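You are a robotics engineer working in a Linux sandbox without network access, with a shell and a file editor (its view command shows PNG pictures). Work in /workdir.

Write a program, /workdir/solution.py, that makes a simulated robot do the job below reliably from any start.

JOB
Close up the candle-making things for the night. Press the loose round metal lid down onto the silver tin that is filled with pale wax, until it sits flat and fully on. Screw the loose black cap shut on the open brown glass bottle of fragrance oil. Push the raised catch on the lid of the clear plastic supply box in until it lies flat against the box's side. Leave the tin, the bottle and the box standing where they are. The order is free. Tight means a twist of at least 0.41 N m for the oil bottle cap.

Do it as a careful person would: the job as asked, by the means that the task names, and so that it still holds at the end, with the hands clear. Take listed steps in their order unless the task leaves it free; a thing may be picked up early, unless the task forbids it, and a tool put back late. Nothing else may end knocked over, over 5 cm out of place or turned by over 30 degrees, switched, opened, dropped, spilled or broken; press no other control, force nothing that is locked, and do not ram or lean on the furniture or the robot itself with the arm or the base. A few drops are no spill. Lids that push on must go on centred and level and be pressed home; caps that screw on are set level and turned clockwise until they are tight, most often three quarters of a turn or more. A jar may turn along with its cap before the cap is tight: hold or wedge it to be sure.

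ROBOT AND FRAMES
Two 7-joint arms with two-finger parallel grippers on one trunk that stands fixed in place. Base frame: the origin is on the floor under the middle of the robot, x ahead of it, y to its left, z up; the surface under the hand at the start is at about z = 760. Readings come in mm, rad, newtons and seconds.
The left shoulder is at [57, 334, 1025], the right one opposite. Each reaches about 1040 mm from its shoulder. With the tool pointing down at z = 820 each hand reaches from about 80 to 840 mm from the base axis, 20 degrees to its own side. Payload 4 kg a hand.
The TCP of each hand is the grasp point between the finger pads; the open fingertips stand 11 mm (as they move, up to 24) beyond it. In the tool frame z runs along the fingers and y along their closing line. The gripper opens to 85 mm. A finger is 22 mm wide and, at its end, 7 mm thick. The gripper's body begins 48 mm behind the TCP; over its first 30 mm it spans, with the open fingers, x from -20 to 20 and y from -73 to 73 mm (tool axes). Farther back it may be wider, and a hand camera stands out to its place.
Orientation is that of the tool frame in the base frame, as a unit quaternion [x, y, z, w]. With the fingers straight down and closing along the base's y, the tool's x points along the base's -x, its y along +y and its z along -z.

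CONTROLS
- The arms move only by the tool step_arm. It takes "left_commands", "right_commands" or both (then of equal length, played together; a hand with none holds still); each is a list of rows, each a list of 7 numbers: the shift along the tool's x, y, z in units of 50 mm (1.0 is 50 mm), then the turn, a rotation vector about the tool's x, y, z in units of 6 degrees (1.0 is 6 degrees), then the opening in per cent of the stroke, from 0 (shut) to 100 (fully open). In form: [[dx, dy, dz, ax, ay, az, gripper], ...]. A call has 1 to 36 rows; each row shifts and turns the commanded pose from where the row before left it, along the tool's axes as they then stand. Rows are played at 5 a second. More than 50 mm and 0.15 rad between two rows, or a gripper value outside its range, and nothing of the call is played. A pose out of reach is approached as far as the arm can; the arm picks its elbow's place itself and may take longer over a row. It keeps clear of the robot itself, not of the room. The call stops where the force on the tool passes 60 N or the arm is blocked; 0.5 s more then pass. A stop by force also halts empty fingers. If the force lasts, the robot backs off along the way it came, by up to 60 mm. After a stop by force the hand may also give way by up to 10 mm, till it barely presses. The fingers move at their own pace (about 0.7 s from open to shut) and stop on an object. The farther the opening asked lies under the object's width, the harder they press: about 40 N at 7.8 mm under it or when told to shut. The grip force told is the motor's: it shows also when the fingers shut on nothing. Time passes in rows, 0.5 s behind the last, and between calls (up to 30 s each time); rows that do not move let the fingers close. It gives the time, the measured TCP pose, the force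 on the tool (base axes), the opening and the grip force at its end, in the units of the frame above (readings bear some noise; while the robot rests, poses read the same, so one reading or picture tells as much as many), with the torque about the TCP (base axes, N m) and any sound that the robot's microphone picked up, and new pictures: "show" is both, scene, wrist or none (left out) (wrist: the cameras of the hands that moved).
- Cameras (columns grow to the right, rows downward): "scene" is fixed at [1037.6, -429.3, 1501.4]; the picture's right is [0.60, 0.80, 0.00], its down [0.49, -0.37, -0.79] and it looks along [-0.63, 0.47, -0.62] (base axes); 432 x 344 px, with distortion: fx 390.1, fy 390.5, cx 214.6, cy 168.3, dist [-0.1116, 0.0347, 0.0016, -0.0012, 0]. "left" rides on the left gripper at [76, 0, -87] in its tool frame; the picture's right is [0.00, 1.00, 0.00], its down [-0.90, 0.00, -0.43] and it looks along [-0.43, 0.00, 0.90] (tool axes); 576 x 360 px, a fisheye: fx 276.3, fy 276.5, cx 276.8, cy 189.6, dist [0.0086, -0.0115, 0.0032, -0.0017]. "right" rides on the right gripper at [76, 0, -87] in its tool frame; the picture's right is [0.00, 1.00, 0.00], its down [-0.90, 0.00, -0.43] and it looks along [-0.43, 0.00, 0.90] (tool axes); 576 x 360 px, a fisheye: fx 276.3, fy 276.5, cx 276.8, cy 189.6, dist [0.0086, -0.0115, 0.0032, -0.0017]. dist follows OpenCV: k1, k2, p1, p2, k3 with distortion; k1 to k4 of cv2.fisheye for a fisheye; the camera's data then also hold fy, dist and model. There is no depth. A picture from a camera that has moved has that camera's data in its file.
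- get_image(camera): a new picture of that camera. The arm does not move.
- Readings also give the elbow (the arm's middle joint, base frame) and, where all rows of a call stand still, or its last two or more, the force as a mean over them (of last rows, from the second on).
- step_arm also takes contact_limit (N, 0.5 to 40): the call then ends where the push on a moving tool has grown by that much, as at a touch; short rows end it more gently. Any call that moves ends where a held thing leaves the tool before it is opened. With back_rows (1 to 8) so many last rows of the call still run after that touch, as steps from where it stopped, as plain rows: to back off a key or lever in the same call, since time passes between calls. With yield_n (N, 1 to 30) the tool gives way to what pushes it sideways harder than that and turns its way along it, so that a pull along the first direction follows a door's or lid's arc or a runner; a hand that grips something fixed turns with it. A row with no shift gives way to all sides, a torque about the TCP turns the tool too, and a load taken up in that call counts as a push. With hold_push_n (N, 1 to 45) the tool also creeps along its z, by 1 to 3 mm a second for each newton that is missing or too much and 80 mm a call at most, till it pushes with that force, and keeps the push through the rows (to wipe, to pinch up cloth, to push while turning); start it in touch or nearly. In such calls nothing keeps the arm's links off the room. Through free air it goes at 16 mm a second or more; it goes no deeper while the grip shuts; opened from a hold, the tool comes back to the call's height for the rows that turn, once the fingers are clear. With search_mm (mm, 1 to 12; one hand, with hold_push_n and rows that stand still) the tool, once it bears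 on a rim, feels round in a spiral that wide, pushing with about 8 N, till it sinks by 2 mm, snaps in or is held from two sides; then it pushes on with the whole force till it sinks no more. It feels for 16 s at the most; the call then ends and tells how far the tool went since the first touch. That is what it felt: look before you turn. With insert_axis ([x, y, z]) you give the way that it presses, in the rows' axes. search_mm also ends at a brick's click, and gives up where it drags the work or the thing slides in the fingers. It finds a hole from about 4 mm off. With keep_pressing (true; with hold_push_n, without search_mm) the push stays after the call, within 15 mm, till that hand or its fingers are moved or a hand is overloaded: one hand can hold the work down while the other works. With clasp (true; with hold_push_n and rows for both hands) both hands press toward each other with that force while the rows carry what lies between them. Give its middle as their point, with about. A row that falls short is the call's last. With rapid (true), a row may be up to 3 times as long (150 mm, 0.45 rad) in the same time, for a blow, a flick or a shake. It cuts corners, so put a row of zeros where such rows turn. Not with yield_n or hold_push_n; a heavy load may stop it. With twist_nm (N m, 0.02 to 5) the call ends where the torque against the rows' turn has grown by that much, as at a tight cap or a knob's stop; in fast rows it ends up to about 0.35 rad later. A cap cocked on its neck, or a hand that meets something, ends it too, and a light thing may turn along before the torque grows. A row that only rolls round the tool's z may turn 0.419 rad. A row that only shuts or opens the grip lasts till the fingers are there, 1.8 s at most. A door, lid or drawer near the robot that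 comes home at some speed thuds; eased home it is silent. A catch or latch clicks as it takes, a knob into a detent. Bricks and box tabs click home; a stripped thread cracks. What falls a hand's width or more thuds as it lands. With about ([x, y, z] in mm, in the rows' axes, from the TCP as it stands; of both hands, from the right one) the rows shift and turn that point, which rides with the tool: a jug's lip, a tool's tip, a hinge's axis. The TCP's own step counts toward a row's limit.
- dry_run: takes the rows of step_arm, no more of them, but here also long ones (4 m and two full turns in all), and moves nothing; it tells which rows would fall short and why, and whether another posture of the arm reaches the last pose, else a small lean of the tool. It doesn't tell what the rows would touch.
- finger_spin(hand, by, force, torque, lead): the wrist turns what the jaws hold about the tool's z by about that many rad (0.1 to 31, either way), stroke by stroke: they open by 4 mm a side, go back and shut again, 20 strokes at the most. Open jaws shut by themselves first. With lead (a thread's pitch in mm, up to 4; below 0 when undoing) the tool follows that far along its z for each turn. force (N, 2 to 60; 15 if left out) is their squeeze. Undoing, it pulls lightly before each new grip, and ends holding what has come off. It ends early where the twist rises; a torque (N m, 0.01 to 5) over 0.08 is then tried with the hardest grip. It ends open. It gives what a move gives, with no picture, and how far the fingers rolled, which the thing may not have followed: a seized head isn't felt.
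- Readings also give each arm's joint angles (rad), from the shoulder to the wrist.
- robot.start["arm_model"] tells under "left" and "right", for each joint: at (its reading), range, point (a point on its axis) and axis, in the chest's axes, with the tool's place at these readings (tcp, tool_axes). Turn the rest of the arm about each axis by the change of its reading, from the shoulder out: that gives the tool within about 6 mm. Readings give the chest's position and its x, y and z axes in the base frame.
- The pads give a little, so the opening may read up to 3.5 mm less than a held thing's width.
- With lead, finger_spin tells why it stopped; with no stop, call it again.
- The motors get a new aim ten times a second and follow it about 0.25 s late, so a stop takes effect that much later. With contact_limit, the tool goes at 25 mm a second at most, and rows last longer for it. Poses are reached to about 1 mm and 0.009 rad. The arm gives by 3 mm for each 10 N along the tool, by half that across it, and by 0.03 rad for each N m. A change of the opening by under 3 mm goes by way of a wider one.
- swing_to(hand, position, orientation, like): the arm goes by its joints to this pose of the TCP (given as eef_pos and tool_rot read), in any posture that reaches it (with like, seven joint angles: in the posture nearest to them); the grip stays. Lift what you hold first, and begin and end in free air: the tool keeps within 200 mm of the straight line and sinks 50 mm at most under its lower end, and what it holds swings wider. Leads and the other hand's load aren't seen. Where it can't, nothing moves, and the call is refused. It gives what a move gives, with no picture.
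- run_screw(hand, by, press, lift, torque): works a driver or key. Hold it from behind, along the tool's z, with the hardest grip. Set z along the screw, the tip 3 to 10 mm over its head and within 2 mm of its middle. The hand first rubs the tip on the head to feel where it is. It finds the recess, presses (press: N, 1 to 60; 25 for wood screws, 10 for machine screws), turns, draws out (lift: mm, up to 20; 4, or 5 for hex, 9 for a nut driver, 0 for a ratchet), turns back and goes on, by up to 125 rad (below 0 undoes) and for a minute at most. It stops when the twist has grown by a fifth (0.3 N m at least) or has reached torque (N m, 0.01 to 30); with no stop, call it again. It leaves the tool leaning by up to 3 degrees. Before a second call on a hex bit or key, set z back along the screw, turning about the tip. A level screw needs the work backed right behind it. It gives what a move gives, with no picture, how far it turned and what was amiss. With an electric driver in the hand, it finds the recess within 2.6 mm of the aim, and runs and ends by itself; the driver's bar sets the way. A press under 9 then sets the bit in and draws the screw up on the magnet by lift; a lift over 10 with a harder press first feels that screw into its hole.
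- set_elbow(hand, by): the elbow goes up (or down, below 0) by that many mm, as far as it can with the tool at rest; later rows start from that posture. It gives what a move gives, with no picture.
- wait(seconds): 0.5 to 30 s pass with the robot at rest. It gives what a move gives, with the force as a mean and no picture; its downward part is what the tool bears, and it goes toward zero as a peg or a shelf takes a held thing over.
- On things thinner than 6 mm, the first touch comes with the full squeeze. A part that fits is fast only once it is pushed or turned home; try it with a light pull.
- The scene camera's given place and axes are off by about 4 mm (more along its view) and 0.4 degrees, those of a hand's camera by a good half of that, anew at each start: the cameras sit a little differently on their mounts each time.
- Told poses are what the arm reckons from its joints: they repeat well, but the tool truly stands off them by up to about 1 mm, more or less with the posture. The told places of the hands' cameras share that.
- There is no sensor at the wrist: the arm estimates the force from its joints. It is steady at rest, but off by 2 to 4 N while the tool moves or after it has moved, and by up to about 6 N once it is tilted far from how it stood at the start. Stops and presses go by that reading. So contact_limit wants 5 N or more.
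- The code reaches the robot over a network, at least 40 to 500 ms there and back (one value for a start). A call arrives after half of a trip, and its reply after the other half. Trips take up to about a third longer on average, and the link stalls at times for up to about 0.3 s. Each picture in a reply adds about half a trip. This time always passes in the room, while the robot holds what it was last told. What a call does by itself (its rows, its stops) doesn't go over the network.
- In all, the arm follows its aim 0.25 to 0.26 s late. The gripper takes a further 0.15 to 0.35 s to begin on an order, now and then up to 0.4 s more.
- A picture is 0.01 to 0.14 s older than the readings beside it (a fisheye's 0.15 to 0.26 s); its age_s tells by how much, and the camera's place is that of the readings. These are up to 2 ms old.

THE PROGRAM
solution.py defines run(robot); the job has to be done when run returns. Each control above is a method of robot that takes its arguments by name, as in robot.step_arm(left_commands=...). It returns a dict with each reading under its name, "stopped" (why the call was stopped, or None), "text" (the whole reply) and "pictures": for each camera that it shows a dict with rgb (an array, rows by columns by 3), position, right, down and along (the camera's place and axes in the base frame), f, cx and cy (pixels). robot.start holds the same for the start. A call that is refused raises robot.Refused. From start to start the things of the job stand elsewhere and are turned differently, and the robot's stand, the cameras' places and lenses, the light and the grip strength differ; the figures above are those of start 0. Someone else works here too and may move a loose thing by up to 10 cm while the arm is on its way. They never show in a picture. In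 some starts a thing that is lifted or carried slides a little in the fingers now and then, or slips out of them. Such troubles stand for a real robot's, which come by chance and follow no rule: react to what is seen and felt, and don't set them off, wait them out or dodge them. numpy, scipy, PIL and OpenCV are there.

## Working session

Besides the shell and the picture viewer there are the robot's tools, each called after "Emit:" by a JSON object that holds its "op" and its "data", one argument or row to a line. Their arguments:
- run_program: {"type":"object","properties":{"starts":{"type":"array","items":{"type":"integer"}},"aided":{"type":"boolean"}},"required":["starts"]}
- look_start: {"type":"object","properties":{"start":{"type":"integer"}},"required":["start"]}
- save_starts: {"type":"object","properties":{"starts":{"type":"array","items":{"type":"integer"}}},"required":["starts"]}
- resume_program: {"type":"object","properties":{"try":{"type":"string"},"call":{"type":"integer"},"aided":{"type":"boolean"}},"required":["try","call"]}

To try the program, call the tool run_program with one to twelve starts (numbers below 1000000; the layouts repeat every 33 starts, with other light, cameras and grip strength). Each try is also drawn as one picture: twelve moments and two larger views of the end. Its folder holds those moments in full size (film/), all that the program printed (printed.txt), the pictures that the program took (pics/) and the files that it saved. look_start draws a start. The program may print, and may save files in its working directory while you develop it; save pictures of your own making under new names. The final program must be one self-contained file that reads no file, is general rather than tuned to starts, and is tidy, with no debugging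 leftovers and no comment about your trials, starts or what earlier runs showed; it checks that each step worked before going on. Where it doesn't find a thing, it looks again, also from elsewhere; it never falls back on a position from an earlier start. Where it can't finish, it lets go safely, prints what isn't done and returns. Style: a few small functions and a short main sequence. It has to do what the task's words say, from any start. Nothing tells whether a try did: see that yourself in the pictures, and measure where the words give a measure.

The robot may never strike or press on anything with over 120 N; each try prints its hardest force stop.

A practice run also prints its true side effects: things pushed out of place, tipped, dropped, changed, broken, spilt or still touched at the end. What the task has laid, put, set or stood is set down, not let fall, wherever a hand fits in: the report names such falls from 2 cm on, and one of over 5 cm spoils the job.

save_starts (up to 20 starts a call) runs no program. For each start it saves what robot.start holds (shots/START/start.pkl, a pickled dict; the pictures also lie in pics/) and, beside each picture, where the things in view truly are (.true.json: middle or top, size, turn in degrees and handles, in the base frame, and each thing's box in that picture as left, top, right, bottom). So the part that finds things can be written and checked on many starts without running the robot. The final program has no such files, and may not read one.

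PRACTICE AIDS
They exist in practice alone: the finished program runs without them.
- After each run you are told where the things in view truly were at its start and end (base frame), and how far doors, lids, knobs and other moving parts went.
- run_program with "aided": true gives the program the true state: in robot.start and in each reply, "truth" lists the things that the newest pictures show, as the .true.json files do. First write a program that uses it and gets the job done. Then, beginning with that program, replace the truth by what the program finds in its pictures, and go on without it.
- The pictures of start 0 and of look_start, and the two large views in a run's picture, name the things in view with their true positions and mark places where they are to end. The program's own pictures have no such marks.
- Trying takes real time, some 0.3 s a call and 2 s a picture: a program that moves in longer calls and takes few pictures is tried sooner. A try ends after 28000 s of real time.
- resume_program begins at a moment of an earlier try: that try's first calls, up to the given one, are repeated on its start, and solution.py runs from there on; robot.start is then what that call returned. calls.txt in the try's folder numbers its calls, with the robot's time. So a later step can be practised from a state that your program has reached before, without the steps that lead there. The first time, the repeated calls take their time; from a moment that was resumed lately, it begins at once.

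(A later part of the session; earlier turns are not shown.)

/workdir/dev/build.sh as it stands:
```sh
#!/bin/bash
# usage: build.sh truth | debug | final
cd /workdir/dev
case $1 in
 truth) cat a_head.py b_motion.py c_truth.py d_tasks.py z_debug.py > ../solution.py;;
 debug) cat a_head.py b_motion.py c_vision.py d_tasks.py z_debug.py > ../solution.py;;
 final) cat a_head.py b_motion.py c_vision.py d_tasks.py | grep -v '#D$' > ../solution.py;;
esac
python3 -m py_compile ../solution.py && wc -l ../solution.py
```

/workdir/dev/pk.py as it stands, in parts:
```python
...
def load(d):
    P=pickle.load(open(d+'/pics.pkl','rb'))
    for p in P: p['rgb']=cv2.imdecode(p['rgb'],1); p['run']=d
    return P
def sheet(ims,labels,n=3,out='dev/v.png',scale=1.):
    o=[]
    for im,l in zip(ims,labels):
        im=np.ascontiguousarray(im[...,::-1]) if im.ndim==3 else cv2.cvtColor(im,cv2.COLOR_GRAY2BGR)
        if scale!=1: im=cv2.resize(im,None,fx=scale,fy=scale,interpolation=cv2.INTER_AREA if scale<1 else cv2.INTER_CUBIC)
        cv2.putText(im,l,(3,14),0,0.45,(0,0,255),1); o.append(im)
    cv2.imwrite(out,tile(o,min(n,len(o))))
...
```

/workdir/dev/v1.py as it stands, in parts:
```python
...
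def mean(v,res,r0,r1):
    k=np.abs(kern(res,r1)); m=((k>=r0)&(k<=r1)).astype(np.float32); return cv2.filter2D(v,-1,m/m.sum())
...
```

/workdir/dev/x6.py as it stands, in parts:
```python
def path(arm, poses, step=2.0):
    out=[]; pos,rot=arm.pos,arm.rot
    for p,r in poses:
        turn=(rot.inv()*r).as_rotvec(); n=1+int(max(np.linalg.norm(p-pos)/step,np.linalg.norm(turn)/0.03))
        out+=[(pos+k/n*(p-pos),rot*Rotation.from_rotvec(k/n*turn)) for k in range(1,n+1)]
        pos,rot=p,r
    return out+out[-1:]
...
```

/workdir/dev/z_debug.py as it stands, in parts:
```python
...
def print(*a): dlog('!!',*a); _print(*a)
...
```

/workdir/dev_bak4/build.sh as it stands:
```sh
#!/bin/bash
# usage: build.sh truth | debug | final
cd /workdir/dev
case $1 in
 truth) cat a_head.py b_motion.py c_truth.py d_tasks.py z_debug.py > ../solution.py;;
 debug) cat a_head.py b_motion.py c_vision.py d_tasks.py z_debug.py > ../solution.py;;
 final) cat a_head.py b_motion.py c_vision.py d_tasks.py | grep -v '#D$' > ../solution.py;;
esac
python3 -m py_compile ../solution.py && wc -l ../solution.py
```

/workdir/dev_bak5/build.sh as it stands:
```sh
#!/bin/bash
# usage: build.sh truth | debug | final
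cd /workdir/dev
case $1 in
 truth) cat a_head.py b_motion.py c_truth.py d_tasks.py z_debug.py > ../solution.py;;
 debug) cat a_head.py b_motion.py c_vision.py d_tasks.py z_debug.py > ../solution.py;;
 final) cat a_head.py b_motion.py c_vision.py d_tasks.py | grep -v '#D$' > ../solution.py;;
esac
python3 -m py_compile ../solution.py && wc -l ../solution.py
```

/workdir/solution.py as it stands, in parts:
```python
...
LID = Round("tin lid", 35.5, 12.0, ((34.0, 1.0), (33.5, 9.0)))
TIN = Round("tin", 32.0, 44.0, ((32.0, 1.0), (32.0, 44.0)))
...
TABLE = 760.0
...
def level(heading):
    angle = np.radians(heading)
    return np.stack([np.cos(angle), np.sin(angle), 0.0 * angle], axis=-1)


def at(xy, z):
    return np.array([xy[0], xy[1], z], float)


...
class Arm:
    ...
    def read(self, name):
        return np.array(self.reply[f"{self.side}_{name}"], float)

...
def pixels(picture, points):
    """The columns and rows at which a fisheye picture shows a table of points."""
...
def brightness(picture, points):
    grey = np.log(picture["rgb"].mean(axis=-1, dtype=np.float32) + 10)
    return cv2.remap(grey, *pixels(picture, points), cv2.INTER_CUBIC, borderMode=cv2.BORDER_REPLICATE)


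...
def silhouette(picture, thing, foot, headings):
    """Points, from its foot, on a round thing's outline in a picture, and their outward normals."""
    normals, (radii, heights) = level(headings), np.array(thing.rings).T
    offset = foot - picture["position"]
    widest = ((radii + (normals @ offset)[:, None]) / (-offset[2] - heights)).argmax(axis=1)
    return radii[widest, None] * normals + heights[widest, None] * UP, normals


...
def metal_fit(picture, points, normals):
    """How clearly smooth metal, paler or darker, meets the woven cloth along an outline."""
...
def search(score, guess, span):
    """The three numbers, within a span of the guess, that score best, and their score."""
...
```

```bash
cd /workdir; cat dev/d_tasks.py
```

```text
# ---------------------------------------------------------------- setting a cover on its vessel

def need(places, thing):
    if thing not in places:
        raise Trouble(f"the {thing.name} was not found")
    return places[thing]


def jaw_for(cover):
    return min(OPEN, 2 * cover.radius + 20)


def grasp_plan(arm, cover, thing, places, lean):
    """The cost and heading for holding the cover where it lies, or on and just short of its vessel."""
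    turn, tilt = (15, 12) if cover == LID else (0, 0)

    def poses(heading):
        foot = at(places[thing], TABLE)
        grasps = [(foot, heading + turn, lean), (foot, heading - turn, lean)]
        if thing != cover:
            rim = foot + thing.height * UP
            grasps = [(rim + 10 * UP - 25 * level(heading), heading, lean),
                      (rim - 8 * UP, heading + turn, lean - tilt),
                      (rim - 8 * UP, heading - turn, lean + tilt)]
        return [grasp_pose(foot, 2 * cover.radius, *angles) for foot, *angles in grasps]

    return best_heading(arm, places[thing], poses, jaw_for(cover), obstacles(places, but=(cover, thing)))


def choose_carrier(arms, cover, vessel, places):
    options = [(max(grasp_plan(arm, cover, thing, places, lean)[0] for thing in (cover, vessel))
                + lean / 5, arm, lean) for arm in arms for lean in (20, 26, 32, 38)]
    return cheapest(options, cover)


def home_in(arm, cover, thing, places, lean):
    """Look at the cover or its vessel from close above; seek it anew if it has been moved."""
    short = 0.0 if thing == cover else cover.radius - 3 + 3 * (lean - 20)
    for _ in range(4):
        before = need(places, thing)
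        heading, = cheapest([grasp_plan(arm, cover, thing, places, lean)], thing)
        TAG[0] = 'inspect ' + NAMES[thing] + (' held' if thing != cover else '')  #D
        picture = arm.look_down(before, heading, lean, short)
        foot = fit_round(picture, thing, at(before, TABLE), (14, 14, 0))
        if foot is None:
            del places[thing]
            places.update(survey(arm, thing))
            continue
        places[thing] = at(foot, 0.0)
        if np.linalg.norm(places[thing] - before) < 8:
            return heading, picture
    raise Trouble(f"the {thing.name} is not where it seemed to be")


def stands_at(arm, vessel, place, heading, within=6.0):
    """Look, from just short of it, whether the tin or the bottle is still at its place."""
    TAG[0] = 'near ' + NAMES[vessel]  #D
    foot, arc = at(place, TABLE), heading + np.arange(-75, 76)
    seen = fit_round(arm.look(), vessel, foot, (within + 3, within + 3, 0), arc)
    return seen is not None and np.linalg.norm(seen - foot) < within


def descend(arm, pose, thing):
    """Come down with care to just above a pose."""
    if arm.feel(pose[0] + 3 * UP - arm.pos, 8.0, 5.0):
        raise Trouble(f"the fingers met something on the way down to the {thing.name}")


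def facing(arm, thing, foot, heading, lean):
    """The nearest heading at which the pads lie flat on two of the lid's or the tin's twelve facets."""
    turns, widths = np.array([-10, 0, 10]), []
    for turn in turns:
        arm.move(*grasp_pose(foot, 2 * thing.radius, heading + turn, lean), within=1.0)
        widths.append(arm.grip(2 * thing.radius - 6))
        arm.grip(jaw_for(thing))
        if widths[-1] < 2 * thing.radius - 4:
            raise Trouble(f"the fingers missed the {thing.name}")
    found = heading + np.angle(-np.dot(widths, np.exp(12j * np.radians(turns))), deg=True) / 12
    y0 = TRUTH[NAMES[thing]]['yaw'] if TRUTH else 0  #D
    LOG(f'facing {thing.name} {widths} {heading:.0f} -> {found:.1f}', arm)  #D
    if TRUTH: dlog('   facing: was', ((y0 - found) % 30 - 15).round(1), 'is', ((TRUTH[NAMES[thing]]['yaw'] - found) % 30 - 15).round(1))  #D
    return found


def tin_facing(arm, places, lean):
    for _ in range(3):
        heading, _ = home_in(arm, LID, TIN, places, lean)
        foot = at(places[TIN], TABLE + TIN.height - 22)
        pos, rot = grasp_pose(foot, 2 * TIN.radius, heading, lean)
        arm.go_over((pos, rot))
        descend(arm, (pos + 22 * UP, rot), TIN)
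        if stands_at(arm, TIN, foot, heading):
            descend(arm, (pos, rot), TIN)
            return facing(arm, TIN, foot, heading, lean)
    raise Trouble("the tin is not where it seemed to be")


def pick_up(arm, cover, places, lean, heading=None):
    """Grip the cover where it lies; with no heading given, as it suits the arm and the lid's facets."""
    chosen = heading is not None
    if not chosen:
        heading, _ = home_in(arm, cover, cover, places, lean)
    foot = at(places[cover], TABLE)
    pose = grasp_pose(foot, 2 * cover.radius, heading, lean)
    arm.grip(jaw_for(cover))
    arm.go_over(pose)
    descend(arm, pose, cover)
    if cover == LID and not chosen:
        pose = grasp_pose(foot, 2 * LID.radius, facing(arm, LID, foot, heading, lean), lean)
    arm.move(*pose, within=1.0)
    if abs(arm.grip(SQUEEZE[cover]) - 2 * cover.radius) > 3.5 or not arm.holds:
        raise Trouble(f"the fingers missed the {cover.name}")
    LOG(f'gripped {arm.read("opening")}', arm, None, True)  #D
    arm.taken_from = arm.pos, arm.rot


def check_held(arm, cover, slid=0.0):
    if not (arm.holds and abs(arm.read("opening") - 2 * cover.radius) < 4 and -5 < slid < MOST_SLIDE):
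        dlog('slid', slid)  #D
        raise Trouble(f"the {cover.name} has slipped in the fingers")


class Aim(namedtuple("Aim", "rim grip slid heading lean")):
    """A vessel's rim, the held cover's foot (tool frame), how far it has slid, the hand's attitude."""

    def pose(self, ahead, above, tilt=0.0, aside=0.0):
        """The pose that holds the cover's foot so far from the middle of the rim."""
        rot = attitude(self.heading, self.lean + tilt)
        foot = self.rim + turned(np.array([[ahead, aside, above]]), self.heading)[0]
        return foot - rot.apply(self.grip), rot

    def height(self, arm):
        """How far the cover's foot is above the rim."""
        return (arm.pos + arm.rot.apply(self.grip) - self.rim)[2]


def line_up(arm, cover, vessel, places, lean, facet=None):
    """See the held cover and its vessel in one picture, and bring it to just short of the rim."""
    for _ in range(3):
        heading, picture = home_in(arm, cover, vessel, places, lean)
        check_held(arm, cover)
        expected = arm.pos - grasp_pose(np.zeros(3), 2 * cover.radius, heading, lean)[0]
        foot = held_foot(picture, cover, expected, heading)
        if facet is not None:
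            heading += (facet - heading + 15) % 30 - 15
        aim = Aim(at(places[vessel], TABLE + vessel.height), arm.rot.inv().apply(foot - arm.pos),
                  (expected - foot)[2], heading, lean)
        check_held(arm, cover, aim.slid)
        arm.go_over(aim.pose(-25, 16))
        arm.move(*aim.pose(-25, 16), step=15.0)
        if stands_at(arm, vessel, aim.rim, heading):
            return aim
    raise Trouble(f"the {vessel.name} is not where it seemed to be")


def lower_cap(arm, aim):
    """Bring the cap down level on the bottle's neck; tell whether it sinks over it."""
    arm.move(*aim.pose(0, 12), step=15.0, within=1.0)
    touched = arm.feel(-30 * UP, 7.0, 1.5)
    LOG(f'sunk {-aim.height(arm):.1f} {touched}', arm)  #D
    return touched and -14 < aim.height(arm) < -3


def tin_comes_along(arm, aim):
    """Lift the lid a little and look; if it holds the tin, set both down again."""
    for ahead in (0, -25):
        arm.move(*aim.pose(ahead, 16), step=5.0)
    if stands_at(arm, TIN, aim.rim, aim.heading, 14.0):
        return False
    arm.move(*aim.pose(0, 16), step=5.0)
    LOG('tin came along', arm)  #D
    return arm.feel(-30 * UP, 10.0, 2.0)


def hook_lid(arm, aim, side):
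    """Hook the tilted lid's edge over the tin's rim, draw the tin into it and fold the lid down.

    Tell whether it sinks over the rim.
    """
    arm.move(*aim.pose(0, 14, aside=12), step=15.0, within=1.0)
    arm.feel(-22 * UP, 7.0, 1.5)
    check_held(arm, LID, aim.slid + aim.height(arm))
    rim = aim.height(arm)  #D
    aim = aim._replace(rim=aim.rim + aim.height(arm) * UP)
    hook = [(-9, 3, 0), (-9, 3, 12), (3, 3, 12), (4, -2, 2)]
    arm.glide([aim.pose(0, 3, aside=12)]
              + [aim.pose(side * ahead, above, side * tilt) for ahead, above, tilt in hook], 15.0)
    aim = aim._replace(rim=aim.rim + 4 * side * level(aim.heading))
    for tilt, force in ((2, 5.0), (-6, 10.0)):
        arm.glide([aim.pose(0, aim.height(arm), tilt * side)], 15.0)
        arm.feel(-(7 + aim.height(arm)) * UP, force, 1.0)
        LOG(f'hook {side} tilt {tilt} rim {rim:.1f} slid {aim.slid:.1f} sunk {-aim.height(arm):.1f}', arm)  #D
        if aim.height(arm) < -5.5:
            return True
        if aim.height(arm) > -1.5:
            break
    return tin_comes_along(arm, aim)


def push_over(looker, places, way=180.0):
    """If the cap stands on its edge, topple it with the shut fingertips, best toward that heading."""
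    TAG[0] = 'standing'  #D
    picture = looker.look_down(need(places, CAP), looker.bearing(places[CAP]), 20)
    place = cap_on_edge(picture, places[CAP])
    if place is None or fit_round(picture, CAP, at(places[CAP], TABLE), (14, 14, 0)) is not None:
        return
    around, options = obstacles(places, but=(CAP,)), []
    for arm, turn, sense in product((looker, looker.partner), (0, -90), (0, 180)):
        push, bearing = level(place[2] + sense), arm.bearing(place)
        rot = attitude(bearing + (place[2] - bearing) % 90 + turn, 18)
        pose = tip_pose(at(place, TABLE + 19) - 24 * push, rot, 0)
        options.append((pose_cost(arm, pose, 0.0, around) - 30 * push @ level(way), arm, pose, push))
    arm, pose, push = cheapest(options, CAP)
    arm.partner.park()
    arm.grip(0.0)
    arm.go_over(pose)
    descend(arm, pose, CAP)
    arm.feel(40 * push, 8.0, 3.0)
    LOG('pushed over', arm)  #D
    arm.park()
    places[CAP] = at(place, 0.0) + 18 * push


def flip_poses(cover, place, heading, way):
    """The poses that take the lying cover, roll it that way round and set it down on its edge."""
    middle = at(place, TABLE + cover.height / 2)
    pos, rot = grasp_pose(at(place, TABLE), 2 * cover.radius, heading, FLIP_LEAN)
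    roll = Rotation.from_rotvec(np.pi * attitude(heading, FLIP[cover] / 2).apply(UP))
    return [(pos, rot), (pos, rot * Rotation.from_euler("z", 90 * way, degrees=True)),
            (middle + roll.apply(pos - middle) + (cover.radius - 6) * UP, roll * rot)]


def choose_flip(arms, cover, places):
    around, options = obstacles(places, but=(cover,)), []
    for arm, turn, way in product(arms, range(-80, 81, 8), (1, -1)):
        heading = arm.bearing(places[cover]) + turn
        poses = flip_poses(cover, places[cover], heading, way)
        options.append((max(pose_cost(arm, pose, jaw_for(cover), around) for pose in poses[::2]),
                        arm, heading, poses))
    for cost, arm, heading, poses in sorted(options, key=lambda option: option[0]):
        if cost < np.inf and arm.reaches([(pos + z * UP, rot) for pos, rot in poses for z in (100, 0, 100)]):
            return arm, heading, poses
    raise Trouble(f"no clear way to turn the {cover.name} over")


def turn_over(carrier, cover, places, lean):
    """Turn the lying cover over. The lid topples from its edge by itself; the cap is pushed."""
    home_in(carrier, cover, cover, places, lean)
    carrier.park()
    arm, heading, (_, halfway, give) = choose_flip((carrier, carrier.partner), cover, places)
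    dlog('turn over', cover.name, arm.side, heading)  #D
    pick_up(arm, cover, places, FLIP_LEAN, heading)
    try:
        arm.go_over(halfway)
        arm.go_over(give)
        arm.feel(give[0] - 4 * UP - arm.pos, 7.0, 3.0)
        LOG(f'given {arm.read("joint angles")} {arm.pos - give[0]}', arm)  #D
        arm.let_go()
    finally:
        arm.go_over(halfway)
    arm.park()
    if cover == CAP:
        push_over(arm, places, heading + 180)


def put_lid_on(arms, places):
    """Put the lid on the tin, facet on facet. One that does not sink is turned over."""
    arm, lean = choose_carrier(arms, LID, TIN, places)
    dlog('tin lid by', arm.side, lean)  #D
    for side in (1, -1):
        facet = tin_facing(arm, places, lean)
        pick_up(arm, LID, places, lean)
        if hook_lid(arm, line_up(arm, LID, TIN, places, lean, facet), side):
            return arm.let_go()
        arm.lay_down()
    turn_over(arm, LID, places, lean)
    raise Trouble("the lid seemed to be upside down and has been turned over")


def put_cap_on(arms, places):
    """Put the cap on the bottle's neck. One that does not sink is turned over."""
    arm, lean = choose_carrier(arms, CAP, BOTTLE, places)
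    dlog('bottle cap by', arm.side, lean)  #D
    push_over(arm, places)
    pick_up(arm, CAP, places, lean)
    for _ in range(2):
        if lower_cap(arm, line_up(arm, CAP, BOTTLE, places, lean)):
            return arm.let_go()
    arm.lay_down()
    turn_over(arm, CAP, places, lean)
    raise Trouble("the cap seemed to be upside down and has been turned over")


# ---------------------------------------------------------------- the tin

def choose_presser(arms, places):
    top, around, options = at(places[TIN], TABLE + TIN.height), obstacles(places, but=(TIN,)), []
    for arm in arms:
        for lean in (8, 14, 20, 26, 32):
            cost, heading = best_heading(arm, top, lambda h: [tip_pose(top, attitude(h, lean), -1)],
                                         0.0, around)
            options.append((cost + lean / 4, arm, heading, lean))
    return cheapest(options, TIN)


def press_lid(arm, place, heading, lean):
    """Press in the middle, then all round; give how high the lid stands at the spots round it."""
    pos, rot = tip_pose(at(place, TABLE + TIN.height + 3), attitude(heading, lean), -1)
    arm.grip(0.0)
    arm.go_over((pos, rot))
    arm.move(pos + 18 * UP, rot)
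    if not arm.feel(-28 * UP, 7.0, 2.0) or arm.pos[2] > pos[2] + 6:
        raise Trouble("the lid is not over the tin's rim")
    LOG(f'first touch {arm.pos[2] - pos[2]:.1f}', arm, None, True)  #D
    arm.feel(-45 * UP, 28.0, 3.0)
    heights = []
    for turn in (180, 90, 270, 0):
        arm.shift(12 * UP)
        arm.move(pos + 19 * level(heading + turn) + 12 * UP, rot)
        arm.feel(-35 * UP, 15.0, 3.0)
        heights.append(arm.pos[2] - pos[2])
    arm.let_go()
    return np.array(heights)


def close_tin(arms):
    places = survey(arms[0], LID)
    need(places, TIN)
    if LID in places:
        put_lid_on(arms, places)
        del places[LID]
    arm, heading, lean = choose_presser(arms, places)
    arm.partner.park()
    TAG[0] = 'inspect tin lid on'  #D
    picture = arm.look_down(places[TIN], heading, 20)
    foot = fit_round(picture, LID, at(places[TIN], TABLE + TIN.height - 8), (16, 16, 0))
    if foot is None:
        raise Trouble("the lid is not on the tin")
    heights = press_lid(arm, foot, heading, lean)
    LOG(f'heights {arm.side} {lean} {np.round(heights, 1)}', arm)  #D
    if np.abs(heights).max() > 3 or np.ptp(heights) > 1.5:
        raise Trouble("the lid does not sit flat and fully on")


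# ---------------------------------------------------------------- the bottle

def hold_pose(place, heading, back=0.0):
    """The nearly level hand whose fingertips take the bottle just under its shoulder."""
    rot = attitude(heading, 80)
    return at(place, TABLE + 45) - rot.apply([0, 0, 13.0 + back]), rot


def turn_pose(place, heading, lean):
    return grasp_pose(at(place, TABLE + BOTTLE.height - 10), 2 * CAP.radius, heading, lean)


@lru_cache(None)
def clash(apart, lean):
    """How crowded the turning hand is by the holding one, with their headings so far apart."""
    holder = spatial.cKDTree(hand_points(hold_pose((0, 0), 0.0), 2 * BOTTLE.radius))
    return crowding(turn_pose((0, 0), apart, lean), 44.0, holder) if 15 <= apart <= 180 else np.inf


def choose_holder(arms, places):
    """The holding arm and its heading; the other's first heading, lean and turn for each stroke."""
    place, around, options = places[BOTTLE], obstacles(places, but=(BOTTLE,)), []
    for holder in arms:
        holds, turns = (5 * round(arm.bearing(place) / 5) + np.arange(-75, 76, 5)
                        for arm in (holder, holder.partner))
        hold_costs = [max(pose_cost(holder, hold_pose(place, heading, back), 62.0, around)
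                          for back in (0, 40)) for heading in holds]
        hold_costs += np.maximum(0, np.abs(holds) - 50) / 2    # keep out from behind the bottle
        for lean in (8, 16, 24, 32, 40):
            turn_costs = [pose_cost(holder.partner, turn_pose(place, heading, lean), 44.0, around)
                          for heading in turns]
            for (hold, hold_cost), sweep in product(zip(holds, hold_costs), (45, 30, 20)):
                costs = np.add(turn_costs, [clash(apart, lean) for apart in holder.outward * (turns - hold)])
                strokes = np.lib.stride_tricks.sliding_window_view(costs, 1 + sweep // 5).max(axis=1)
                options.append((hold_cost + strokes.min() + lean / 5 + 300 / sweep, holder, hold,
                                turns[strokes.argmin()] + sweep, lean, sweep))
    dlog('holder cost', round(min(o[0] for o in options), 1))  #D
    return cheapest(options, BOTTLE)


def hold_bottle(holder, place, heading):
    pos, rot = hold_pose(place, heading, 40)
    holder.grip(62.0)
    holder.swing((at(pos - 60 * level(heading), 1000.0), rot), LEVEL_POSTURE)
    holder.go_over((pos, rot))
    TAG[0] = 'inspect fragrance oil bottle side'  #D
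    if not bottle_ahead(holder.look(), place, heading):
        raise Trouble("the bottle has been moved")
    if (holder.feel(pos - holder.pos, 10.0, 5.0)
            or holder.feel(hold_pose(place, heading)[0] - holder.pos, 10.0, 5.0)):
        raise Trouble("the holding hand met something")
    holder.move(*hold_pose(place, heading), within=1.0)
    if abs(holder.grip(0.0) - 2 * BOTTLE.radius) > 4:
        raise Trouble("the fingers missed the bottle")


def turn_about(arm, place, angle):
    """Turn the hand about the upright axis through a place; give the twist that both hands feel."""
    axis, count = at(place, 0.0), int(np.ceil(abs(angle) / 5.0))
    turns = [Rotation.from_euler("z", angle * k / count, degrees=True) for k in range(1, count + 1)]
    if arm.follow([(axis + turn.apply(arm.pos - axis), turn * arm.rot) for turn in turns]):
        raise Trouble(f"the turning hand was stopped: {arm.reply['stopped']}")
    return (arm.read("torque")[2] - arm.reply[f"{arm.partner.side}_torque"][2]) / 2


def stroke(turner, place, left, readings):
    """Turn the gripped cap on, slowly once it resists; tell whether it has become tight.

    The twist is taken against the earlier readings, which begin with six of the empty hand.
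    """
    twists = [0.0]
    while left > 0:
        step = min(left, 5 if max(twists[-2:]) > 0.18 else 10)
        left -= step
        readings.append(turn_about(turner, place, -step))
        twists = np.array(readings) - np.median(readings[:max(6, len(readings) - 10)])
        if twists[-3:].mean() > 0.58 or twists[-8:].mean() > 0.5:
            return True
    return False


def screw_tight(turner, place, heading, lean, sweep):
    pose = turn_pose(place, heading, lean)
    turner.grip(44.0)
    turner.go_over(pose, SAFE + 80)
    if turner.feel(pose[0] - turner.pos, 8.0, 4.0):
        raise Trouble("the fingers met something on the way down to the cap")
    readings = [turn_about(turner, place, -sweep / 6) for _ in range(6)]
    dlog('idle', np.round(readings, 2))  #D
    for _ in range(720 // sweep):
        turn_about(turner, place, sweep)
        turner.move(*pose, within=1.0)
        if abs(turner.grip(0.0) - 2 * CAP.radius) > 3:
            raise Trouble("the fingers missed the cap")
        n, w, f = len(readings), turner.read('opening'), turner.read('grasp_force')  #D
        turner.shift(-6 * UP)
        tight = stroke(turner, place, sweep, readings)
        LOG(f'stroke w {w} f {f} z {turner.pos[2]-pose[0][2]:.1f} F {turner.read("ft_force").round()} {np.round(readings[n:]-np.median(readings[:max(6, len(readings) - 10)]),2).tolist()}', turner, None, quiet=not tight)  #D
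        turner.shift(6 * UP)
        turner.grip(44.0)
        if tight:
            return
    raise Trouble("the cap did not get tight")


def close_bottle(arms):
    places = survey(arms[0], CAP)
    need(places, BOTTLE)
    if CAP in places:
        put_cap_on(arms, places)
        del places[CAP]
    holder, hold_heading, turn_heading, lean, sweep = choose_holder(arms, places)
    dlog('hold by', holder.side, hold_heading, turn_heading, lean, sweep)  #D
    turner = holder.partner
    holder.park()
    TAG[0] = 'inspect fragrance oil bottle on'  #D
    picture = turner.look_down(places[BOTTLE], turner.bearing(places[BOTTLE]), max(20, lean))
    place = fit_round(picture, BOTTLE, at(places[BOTTLE], TABLE), (10, 10, 0))
    if place is None:
        raise Trouble("the bottle is not where it seemed to be")
    turner.park()
    hold_bottle(holder, place, hold_heading)
    screw_tight(turner, place, turn_heading, lean, sweep)


# ---------------------------------------------------------------- the box

def steadying_pose(holder, places, push):
    """Where the shut fingers bear on the box's lid, clear of the hand that pushes."""
    spot = at(places[BOX], TABLE + BOX.height) + turned(np.array([[75, 60 * holder.outward, 0]]), places[BOX][2])[0]
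    pusher = [hand_points((push[0] + rise * UP, push[1]), 0.0) for rise in (0, 30, 60)]
    around, options = obstacles(places, but=(BOX,), also=pusher), []
    for lean in (20, 30, 40, 50, 58):
        cost, heading = best_heading(holder, spot, lambda h: [tip_pose(spot, attitude(h, lean), -1)],
                                     0.0, around)
        options.append((cost + lean / 10, heading, lean))
    dlog('box held', holder.side, np.round(min(options), 1))  #D
    return tip_pose(spot, attitude(*cheapest(options, BOX)), -1)


def push_catch(pusher, places):
    """With the box held down by the other hand, fold the tab down and push it in."""
    holder, heading = pusher.partner, places[BOX][2]
    hinge, inward = at(places[BOX], TABLE + HINGE_HEIGHT), level(heading)
    push = tip_pose(hinge - 12 * inward - 11 * UP, attitude(heading, 12), +1)
    press = steadying_pose(holder, places, push)
    for arm, pose in ((pusher, push), (holder, press)):
        arm.grip(0.0)
        arm.go_over(pose)
    if not holder.feel(press[0] - 12 * UP - holder.pos, 7.0, 3.0):
        raise Trouble("there is no box under the steadying hand")
    LOG(f'box top {holder.pos[2]-press[0][2]:.1f}', holder, None, True)  #D
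    holder.shift(-14 * UP, 4.0)
    pusher.feel(push[0] - pusher.pos, 10.0)
    LOG('down', pusher, push[0], True)  #D
    pusher.feel(14 * inward, 8.0, 2.0)
    LOG('pushed', pusher, push[0], True)  #D
    pusher.shift(-15 * inward)
    holder.park()
    pusher.let_go()


def close_box(arms):
    places = survey(arms[0])
    need(places, BOX)
    pusher = min(arms, key=lambda arm: np.linalg.norm((places[BOX] - arm.shoulder)[:2]))
    for pushes in range(3):
        TAG[0] = 'inspect supply box catch' + (' after' if pushes else '')  #D
        picture = pusher.look_down(places[BOX], places[BOX][2], 20)
        places[BOX] = fit_box(picture, places[BOX])
        if pushes and not catch_stands_out(picture, places[BOX]):
            return
        push_catch(pusher, places)
    raise Trouble("the catch does not lie flat")


# ---------------------------------------------------------------- main sequence

def clear_hands(arms):
    """Lay down what is carried, let go of all else and draw back, the upper hand first."""
    for arm in sorted(arms, key=lambda arm: arm.lies_level):
        for step in (arm.lay_down, arm.park, arm.park):
            try:
                step()
            except (Trouble, arm.robot.Refused) as trouble:
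                print(f"Trouble with clearing the {arm.side} hand: {trouble}")


def run(robot):
    arms = [Arm(robot, "left"), Arm(robot, "right")]
    for arm, partner in zip(arms, arms[::-1]):
        arm.partner = partner
        arm.swing(arm.lookout(*PARKED), UPRIGHT_POSTURE)
    jobs = {"pressing the lid on the tin": close_tin,
            "screwing the cap on the bottle": close_bottle,
            "pushing in the box's catch": close_box}
    for _ in range(10):
        for name, job in list(jobs.items()):
            try:
                job(arms)
                del jobs[name]
            except (Trouble, robot.Refused) as trouble:
                print(f"Trouble with {name}: {trouble}")
            clear_hands(arms)
    for name in jobs:
        print(f"Not done: {name}")
```

```bash
cd /workdir; cat dev/pk.py; cat /tmp/q.py; cat dev/x14.py; cat dev/z_debug.py; ls runs | tail -8; ls runs/049* | head -30
```

```text
import pickle,glob,sys,cv2,numpy as np
sys.path.insert(0,'/workdir/dev')
from show import tile
def load(d):
    P=pickle.load(open(d+'/pics.pkl','rb'))
    for p in P: p['rgb']=cv2.imdecode(p['rgb'],1); p['run']=d
    return P
def sheet(ims,labels,n=3,out='dev/v.png',scale=1.):
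    o=[]
    for im,l in zip(ims,labels):
        im=np.ascontiguousarray(im[...,::-1]) if im.ndim==3 else cv2.cvtColor(im,cv2.COLOR_GRAY2BGR)
        if scale!=1: im=cv2.resize(im,None,fx=scale,fy=scale,interpolation=cv2.INTER_AREA if scale<1 else cv2.INTER_CUBIC)
        cv2.putText(im,l,(3,14),0,0.45,(0,0,255),1); o.append(im)
    cv2.imwrite(out,tile(o,min(n,len(o))))
if __name__=='__main__':
    P=load('runs/'+sys.argv[1])
    if len(sys.argv)==2:
        for i,p in enumerate(P): print(i,p['n'],p['cam'],p['tag'])
    else:
        idx=[int(i) for i in sys.argv[2].split(',')]
        sheet([P[i]['rgb'] for i in idx],[f"{i} {P[i]['tag']}" for i in idx],int(sys.argv[3]) if len(sys.argv)>3 else 3)
exec(open('/workdir/solution.py').read())
import sys,glob,time; sys.path.insert(0,'/workdir/dev')
from pk import load
def rep(p,place,lab):
    t0=time.time(); l,t=p['truth']['tin lid'],p['truth']['lavender tin candle']; c=np.array(l['centre']); off=c-t['centre']; o=np.degrees(np.arctan2(off[1],off[0]))
    R=[fit_resting_lid(p,place,r) for r in (SEATED,*ASKEW,LEANING)]; b=max(R[1:],key=lambda r:r[0])
    print(lab,'t',l['tilt'],'off',round(np.hypot(*off[:2])),[round(float(r[0]),2) for r in R],'err',(b[1]-c).round(),round((b[2]-o+180)%360-180),f'{time.time()-t0:.0f}s',flush=True)
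for d in sorted(glob.glob('runs/049_start*')):
    for p in load(d):
        if p['tag']=='drop': rep(p,p['position'],d[-3:])
for d in sorted(glob.glob('runs/048_start*')):
    for p in [p for p in load(d) if p['tag']=='inspect tin lid on'][:2]: rep(p,p['position'],d[-3:])

def _run(robot):
    arms = [Arm(robot, "left"), Arm(robot, "right")]
    for arm, partner in zip(arms, arms[::-1]):
        arm.partner = partner
        arm.swing(arm.lookout(*PARKED), UPRIGHT_POSTURE)
    places=survey(arms[0],LID); home=places[LID].copy()
    arm,lean=choose_carrier(arms,LID,TIN,places)
    for drop in DROPS:
      try:
        places[LID]=at(TRUTH['tin lid']['centre'],0); places[TIN]=at(TRUTH[NAMES[TIN]]['centre'],0)
        pick_up(arm,LID,places,lean,arm.bearing(places[LID]))
        aim=line_up(arm,LID,TIN,places,lean)
        arm.move(*aim.pose(drop[0],max(14,drop[1]),0,drop[3])); arm.move(*aim.pose(*drop),step=5.0); arm.grip(85.0); arm.park()
        survey(arm)
        TAG[0]='drop'; arm.look_down(places[TIN],aim.heading,20)
        l,t=TRUTH['tin lid'],TRUTH[NAMES[TIN]]; c=np.array(l['centre']); off=c-t['centre']
        o=np.degrees(np.arctan2(off[1],off[0]))
        dlog('RES',drop,'off',np.hypot(*off[:2]).round(),'dir',round(o-aim.heading),'z',c[2],'tilt',l['tilt'])
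        if l['tilt']>150: dlog('RES upside down'); places[LID]=at(c,0); turn_over(arm,LID,places,lean); arm.look(); continue
        b=arm.bearing(c); h=b+(o-b+90)%180-90
        pose=grasp_pose(c-5*UP,71,h,20); arm.go_over(pose); descend(arm,pose,LID); arm.move(*pose); w=arm.grip(0.0)
        arm.taken_from=grasp_pose(at(home,TABLE),71,arm.bearing(home),20); arm.lay_down(); arm.park(); arm.look_down(home,0,20)
        dlog('RES   back',round(h-b),w,_brief(only=['tin lid',NAMES[TIN]]))
      except Trouble as e:
        print(e); clear_hands(arms); LOG('',arm)


import pickle as _pk
TRUTH={}; TAG=['']; _PICS=[]; _CALLS=[]; _SPY=[None]
_LOG=[]; _print=print
def dlog(*a): _LOG.append(' '.join(str(x) for x in a))
def print(*a): dlog('!!',*a); _print(*a)
def _brief(names=('tin lid','lavender tin candle','oil bottle cap','fragrance oil bottle','supply box catch'),only=None):
    out=[]
    for n in names:
        t=TRUTH.get(n)
        if t and (only is None or n in only): out.append(f"{n.split()[-1]} {[int(v) for v in t.get('pivot',t['centre'])]}"+(f" a{t['now']}" if 'now' in t else f" y{t['yaw']:.0f} t{t['tilt']}"))
    return '; '.join(out)
class Spy:
    def __init__(s,r): s.r=r; s.start=r.start; s.Refused=r.Refused; s.last=r.start; s.aided='truth' in r.start; s.note(r.start); s.n=0
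    def note(s,r):
        s.seen=[t['name'] for t in r.get('truth') or []]
        for t in r.get('truth') or []: TRUTH[t['name']]=t
        for l in r['text'].split('\n'):
            if not l.startswith(('stops so far','taken','time:','left_','right_','chest','left joints','right joints','truth','pictures')) and 'changed by as much' not in l and l.strip(): dlog(f"   >> [{getattr(s,'n',0)}]",l[:220])
    def __getattr__(s,k):
        def f(**kw):
            r=getattr(s.r,k)(**kw); s.n+=1; s.note(r); _CALLS.append((s.n,k,kw,{a:b for a,b in r.items() if a not in ('pictures','truth','text')}))
            if k=='get_image':
                c=kw['camera']; p=dict(r['pictures'][c]); p.update(cam=c,tag=TAG[0],truth=dict(TRUTH),seen=s.seen,n=s.n)
                if c!='scene': p.update(tcp=s.last[c+'_eef_pos'],rot=s.last[c+'_tool_rot'],opening=s.last[c+'_opening'])
                p['rgb']=cv2.imencode('.png',p['rgb'])[1]; _PICS.append(p); TAG[0]=''
            elif k!='dry_run': s.last=r
            return r
        return f
def LOG(msg,arm=None,ref=None,quiet=False):
    spy=_SPY[0]; t=''
    if spy.aided and not quiet and arm is not None: TAG[0]='log'; arm.look(); t=_brief(only=spy.seen)
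    dlog(f'[{spy.n}]',msg,'' if ref is None else np.round(arm.pos-ref,1),t)
NAMES={LID:'tin lid',TIN:'lavender tin candle',CAP:'oil bottle cap',BOTTLE:'fragrance oil bottle',BOX:'supply box catch'}
def _true(thing):
    t=TRUTH.get(NAMES[thing])
    if t is None: return np.full(3,np.nan)
    if thing==BOX: return np.array([*t['pivot'][:2],np.degrees(np.arctan2(t['axis'][1],t['axis'][0]))-90])
    return np.array(t['centre'])-thing.height/2*UP
def SEEN(thing,guess,found,fit,span=None,n=0):
    dlog(f'   [{_SPY[0].n}] fit',thing.name,n,f'{fit:.2f}','moved',(found-guess).round(1),'err',(found-_true(thing)).round(1))
def FOUND(thing,xy,scores):
    m=scores.max(0); far=m[np.linalg.norm(MAP-xy,axis=-1)>40].max()
    t=f"{thing.name.split()[-1]} {m.max():.2f}/{far:.2f} e{np.linalg.norm((xy-_true(thing))[:2]):.0f}" if TRUTH else f"{thing.name.split()[-1]} {m.max():.2f}/{far:.2f} {xy[:2].round()}"
    if thing==TIN: dlog('survey')
    _LOG[-1]+=' | '+t
_run=run
def run(robot):
    _SPY[0]=Spy(robot)
    try: _run(_SPY[0])
    finally:
        if _SPY[0].aided:
            for c in ('scene',): TAG[0]='end'; _SPY[0].get_image(camera=c)
            dlog('END',_brief(),'t',_SPY[0].last['time'])
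        open('log.txt','w').write('\n'.join(_LOG)+'\n')
        _pk.dump(_CALLS,open('calls.pkl','wb'))
        _pk.dump(_PICS,open('pics.pkl','wb'))

048_start138
048_start139
048_start140
048_start141
048_start142
048_start143
049_start122
049_start139
runs/049_start122:
calls.pkl
calls.txt
film
film.png
log.txt
pics
pics.pkl
printed.txt
solution.py

runs/049_start139:
calls.pkl
calls.txt
film
film.png
log.txt
pics
pics.pkl
printed.txt
solution.py
```

```bash
cd /workdir; bash dev/build.sh debug; cat > /tmp/w.py <<'E'
exec(open('/workdir/solution.py').read())
import sys,glob,time; sys.path.insert(0,'/workdir/dev')
from pk import load,sheet
ims=[];labs=[]
def add(p,lab):
    l,t=p['truth']['tin lid'],p['truth']['lavender tin candle']; c=np.array(l['centre']); off=c-t['centre']
    patch=np.moveaxis(np.mgrid[-75:75:0.75,-75:75:0.75,0:1][...,0],0,-1)
    pts=at(t['centre'],TABLE+44)+patch
    im=cv2.remap(p['rgb'],*pixels(p,pts),cv2.INTER_CUBIC)
    cv2.circle(im,(int(100+off[1]/.75),int(100+off[0]/.75)),3,(255,0,0),-1)
    ims.append(im); labs.append(f"{lab} t{l['tilt']} o{np.hypot(*off[:2]):.0f}")
for d in sorted(glob.glob('runs/049_start*')):
    for p in load(d):
        if p['tag']=='drop': add(p,d[-3:])
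for d in sorted(glob.glob('runs/048_start*'))[-5:]:
    for p in [p for p in load(d) if p['tag']=='inspect tin lid on'][:1]: add(p,d[-3:])
sheet(ims,labs,7)
E
python3 /tmp/w.py
```

```text
1199 ../solution.py
```

View /workdir/dev/v.png

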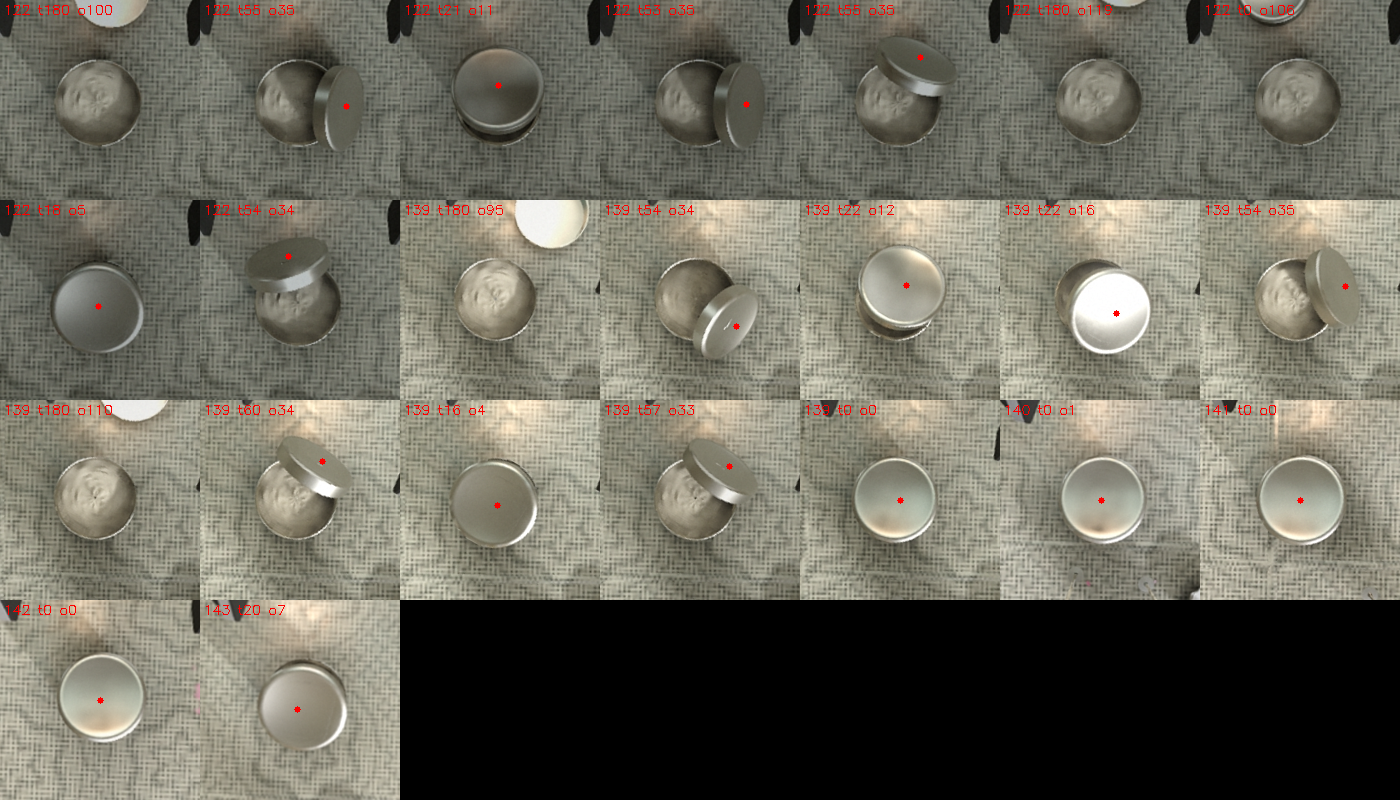

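```bash
cd /workdir; cat > /tmp/q.py <<'E'
exec(open('/workdir/solution.py').read())
import sys,glob,time; sys.path.insert(0,'/workdir/dev')
from pk import load
def fit(p,thing,foot,span):
    pts,nor=silhouette(p,thing,foot,np.arange(360.))
    return search(lambda f: metal_fit(p,f[:,None]+pts,nor),foot,span)
def stick(p,c,radii,w=50):
    rings=at(c,TABLE+44)+np.array([r*level(np.arange(360.)) for r in radii])
    b=brightness(p,rings); g=np.minimum(np.abs(b-np.roll(b,2,1)),0.15).mean(0)
    g=ndimage.uniform_filter1d(g,w,mode='wrap'); g/=np.median(g)
    s=np.clip(0.8-g,0,1); a=np.angle((s*np.exp(1j*np.radians(np.arange(360.)))).sum(),deg=True)
    return g.min(),g.argmin(),a
def rep(p,place,lab):
    l,t=p['truth']['tin lid'],p['truth']['lavender tin candle']; c=np.array(l['centre']); off=c-t['centre']; o=np.degrees(np.arctan2(off[1],off[0]))
    ft,st=fit(p,TIN,at(place,TABLE),(16,16,0)); fl,sl=fit(p,LID,at(place,TABLE+36),(16,16,0)); fh,sh=fit(p,LID,at(place,TABLE+44),(16,16,0))
    cen=ft if l['tilt']>40 else fh
    m,a,a2=stick(p,cen,range(39,46))
    print(lab,'t',l['tilt'],'off',round(np.hypot(*off[:2])),f'tin {st:.2f} lid {sl:.2f} high {sh:.2f}','err tin',(ft-t['centre'])[:2].round(),'lid',(fh-c)[:2].round(),f'stick {m:.2f}',round((a-o+180)%360-180),round((a2-o+180)%360-180),flush=True)
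for d in sorted(glob.glob('runs/049_start*')):
    for p in load(d):
        if p['tag']=='drop': rep(p,p['position'],d[-3:])
for d in sorted(glob.glob('runs/048_start*')):
    for p in [p for p in load(d) if p['tag']=='inspect tin lid on'][:1]: rep(p,p['position'],d[-3:])
E
python3 /tmp/q.py
```

```text
Traceback (most recent call last):
  File "/tmp/q.py", line 21, in <module>
    if p['tag']=='drop': rep(p,p['position'],d[-3:])
                         ~~~^^^^^^^^^^^^^^^^^^^^^^^^
  File "/tmp/q.py", line 18, in rep
    print(lab,'t',l['tilt'],'off',round(np.hypot(*off[:2])),f'tin {st:.2f} lid {sl:.2f} high {sh:.2f}','err tin',(ft-t['centre'])[:2].round(),'lid',(fh-c)[:2].round(),f'stick {m:.2f}',round((a-o+180)%360-180),round((a2-o+180)%360-180),flush=True)
    ~~~~~^^^^^^^^^^^^^^^^^^^^^^^^^^^^^^^^^^^^^^^^^^^^^^^^^^^^^^^^^^^^^^^^^^^^^^^^^^^^^^^^^^^^^^^^^^^^^^^^^^^^^^^^^^^^^^^^^^^^^^^^^^^^^^^^^^^^^^^^^^^^^^^^^^^^^^^^^^^^^^^^^^^^^^^^^^^^^^^^^^^^^^^^^^^^^^^^^^^^^^^^^^^^^^^^^^^^^^^^^^^^^^^^^^^^^^^^^^^^^
TypeError: print() got an unexpected keyword argument 'flush'
```

```bash
cd /workdir; sed -i 's/,flush=True//' /tmp/q.py; python3 /tmp/q.py
```

```text
122 t 180 off 100 tin 0.57 lid 0.36 high 0.31 err tin [ 1. -2.] lid [100. -18.] stick 0.81 17 -173
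122 t 55 off 35 tin 0.43 lid 0.31 high 0.28 err tin [ 1. -2.] lid [  1. -34.] stick 0.16 -12 3
122 t 21 off 11 tin 0.48 lid 0.52 high 0.44 err tin [-7. -3.] lid [ 1. -1.] stick 0.81 11 175
122 t 53 off 35 tin 0.43 lid 0.35 high 0.27 err tin [ 1. -2.] lid [ -2. -33.] stick 0.20 -3 3
122 t 55 off 35 tin 0.42 lid 0.30 high 0.26 err tin [ 1. -2.] lid [ 29. -16.] stick 0.18 -11 4
122 t 180 off 119 tin 0.61 lid 0.38 high 0.31 err tin [ 0. -1.] lid [116. -28.] stick 0.81 21 -169
122 t 0 off 106 tin 0.59 lid 0.37 high 0.31 err tin [ 0. -2.] lid [104.  18.] stick 0.83 13 167
122 t 18 off 5 tin 0.47 lid 0.55 high 0.54 err tin [ 8. -4.] lid [-0. -1.] stick 0.89 -95 11
122 t 54 off 34 tin 0.42 lid 0.31 high 0.30 err tin [ 1. -2.] lid [34.  3.] stick 0.20 -6 4
139 t 180 off 95 tin 0.37 lid 0.30 high 0.27 err tin [-0. -5.] lid [ 78. -60.] stick 0.71 45 29
139 t 54 off 34 tin 0.32 lid 0.29 high 0.29 err tin [ 2. -3.] lid [-15. -31.] stick 0.32 23 10
139 t 22 off 12 tin 0.46 lid 0.40 high 0.36 err tin [-10.   2.] lid [ 3. -7.] stick 0.63 24 22
139 t 22 off 16 tin 0.54 lid 0.42 high 0.39 err tin [8. 6.] lid [-5. -9.] stick 0.74 128 129
139 t 54 off 35 tin 0.31 lid 0.24 high 0.22 err tin [-0. -2.] lid [  3. -27.] stick 0.12 17 9
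139 t 180 off 110 tin 0.38 lid 0.32 high 0.29 err tin [-1. -4.] lid [ 97. -42.] stick 0.73 12 13
139 t 60 off 34 tin 0.31 lid 0.26 high 0.27 err tin [-3. -2.] lid [ 23. -23.] stick 0.35 20 8
139 t 16 off 4 tin 0.49 lid 0.50 high 0.35 err tin [ 3. -4.] lid [-1. -6.] stick 0.79 -166 -160
139 t 57 off 33 tin 0.30 lid 0.27 high 0.25 err tin [-1. -2.] lid [ 19. -28.] stick 0.24 -13 5
132 t 0 off 0 tin 0.53 lid 0.56 high 0.37 err tin [3. 0.] lid [-2. -0.] stick 0.84 -112 0
133 t 0 off 0 tin 0.52 lid 0.55 high 0.32 err tin [-4. -0.] lid [-5. -5.] stick 0.72 -167 -168
134 t 0 off 1 tin 0.45 lid 0.40 high 0.29 err tin [ 0. -0.] lid [-5.  3.] stick 0.66 -171 -166
135 t 0 off 1 tin 0.46 lid 0.36 high 0.29 err tin [-2.  1.] lid [-0. -3.] stick 0.67 -9 -1
136 t 0 off 0 tin 0.47 lid 0.48 high 0.30 err tin [0. 3.] lid [-3.  5.] stick 0.75 -152 -149
137 t 0 off 0 tin 0.49 lid 0.49 high 0.33 err tin [-1. -1.] lid [ 0. -5.] stick 0.85 -141 0
138 t 0 off 0 tin 0.50 lid 0.33 high 0.30 err tin [-1.  1.] lid [-1. -1.] stick 0.67 178 -176
139 t 0 off 0 tin 0.51 lid 0.36 high 0.31 err tin [-0. -3.] lid [-2. -9.] stick 0.81 -178 0
140 t 0 off 1 tin 0.50 lid 0.43 high 0.31 err tin [0. 2.] lid [-4.  4.] stick 0.68 98 97
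141 t 0 off 0 tin 0.57 lid 0.57 high 0.34 err tin [-2.  2.] lid [-1. -2.] stick 0.71 -169 -168
142 t 0 off 0 tin 0.53 lid 0.56 high 0.32 err tin [-4.  2.] lid [-5.  1.] stick 0.87 -170 0
143 t 20 off 7 tin 0.48 lid 0.49 high 0.33 err tin [6. 3.] lid [-3.  2.] stick 0.67 -141 -148
```

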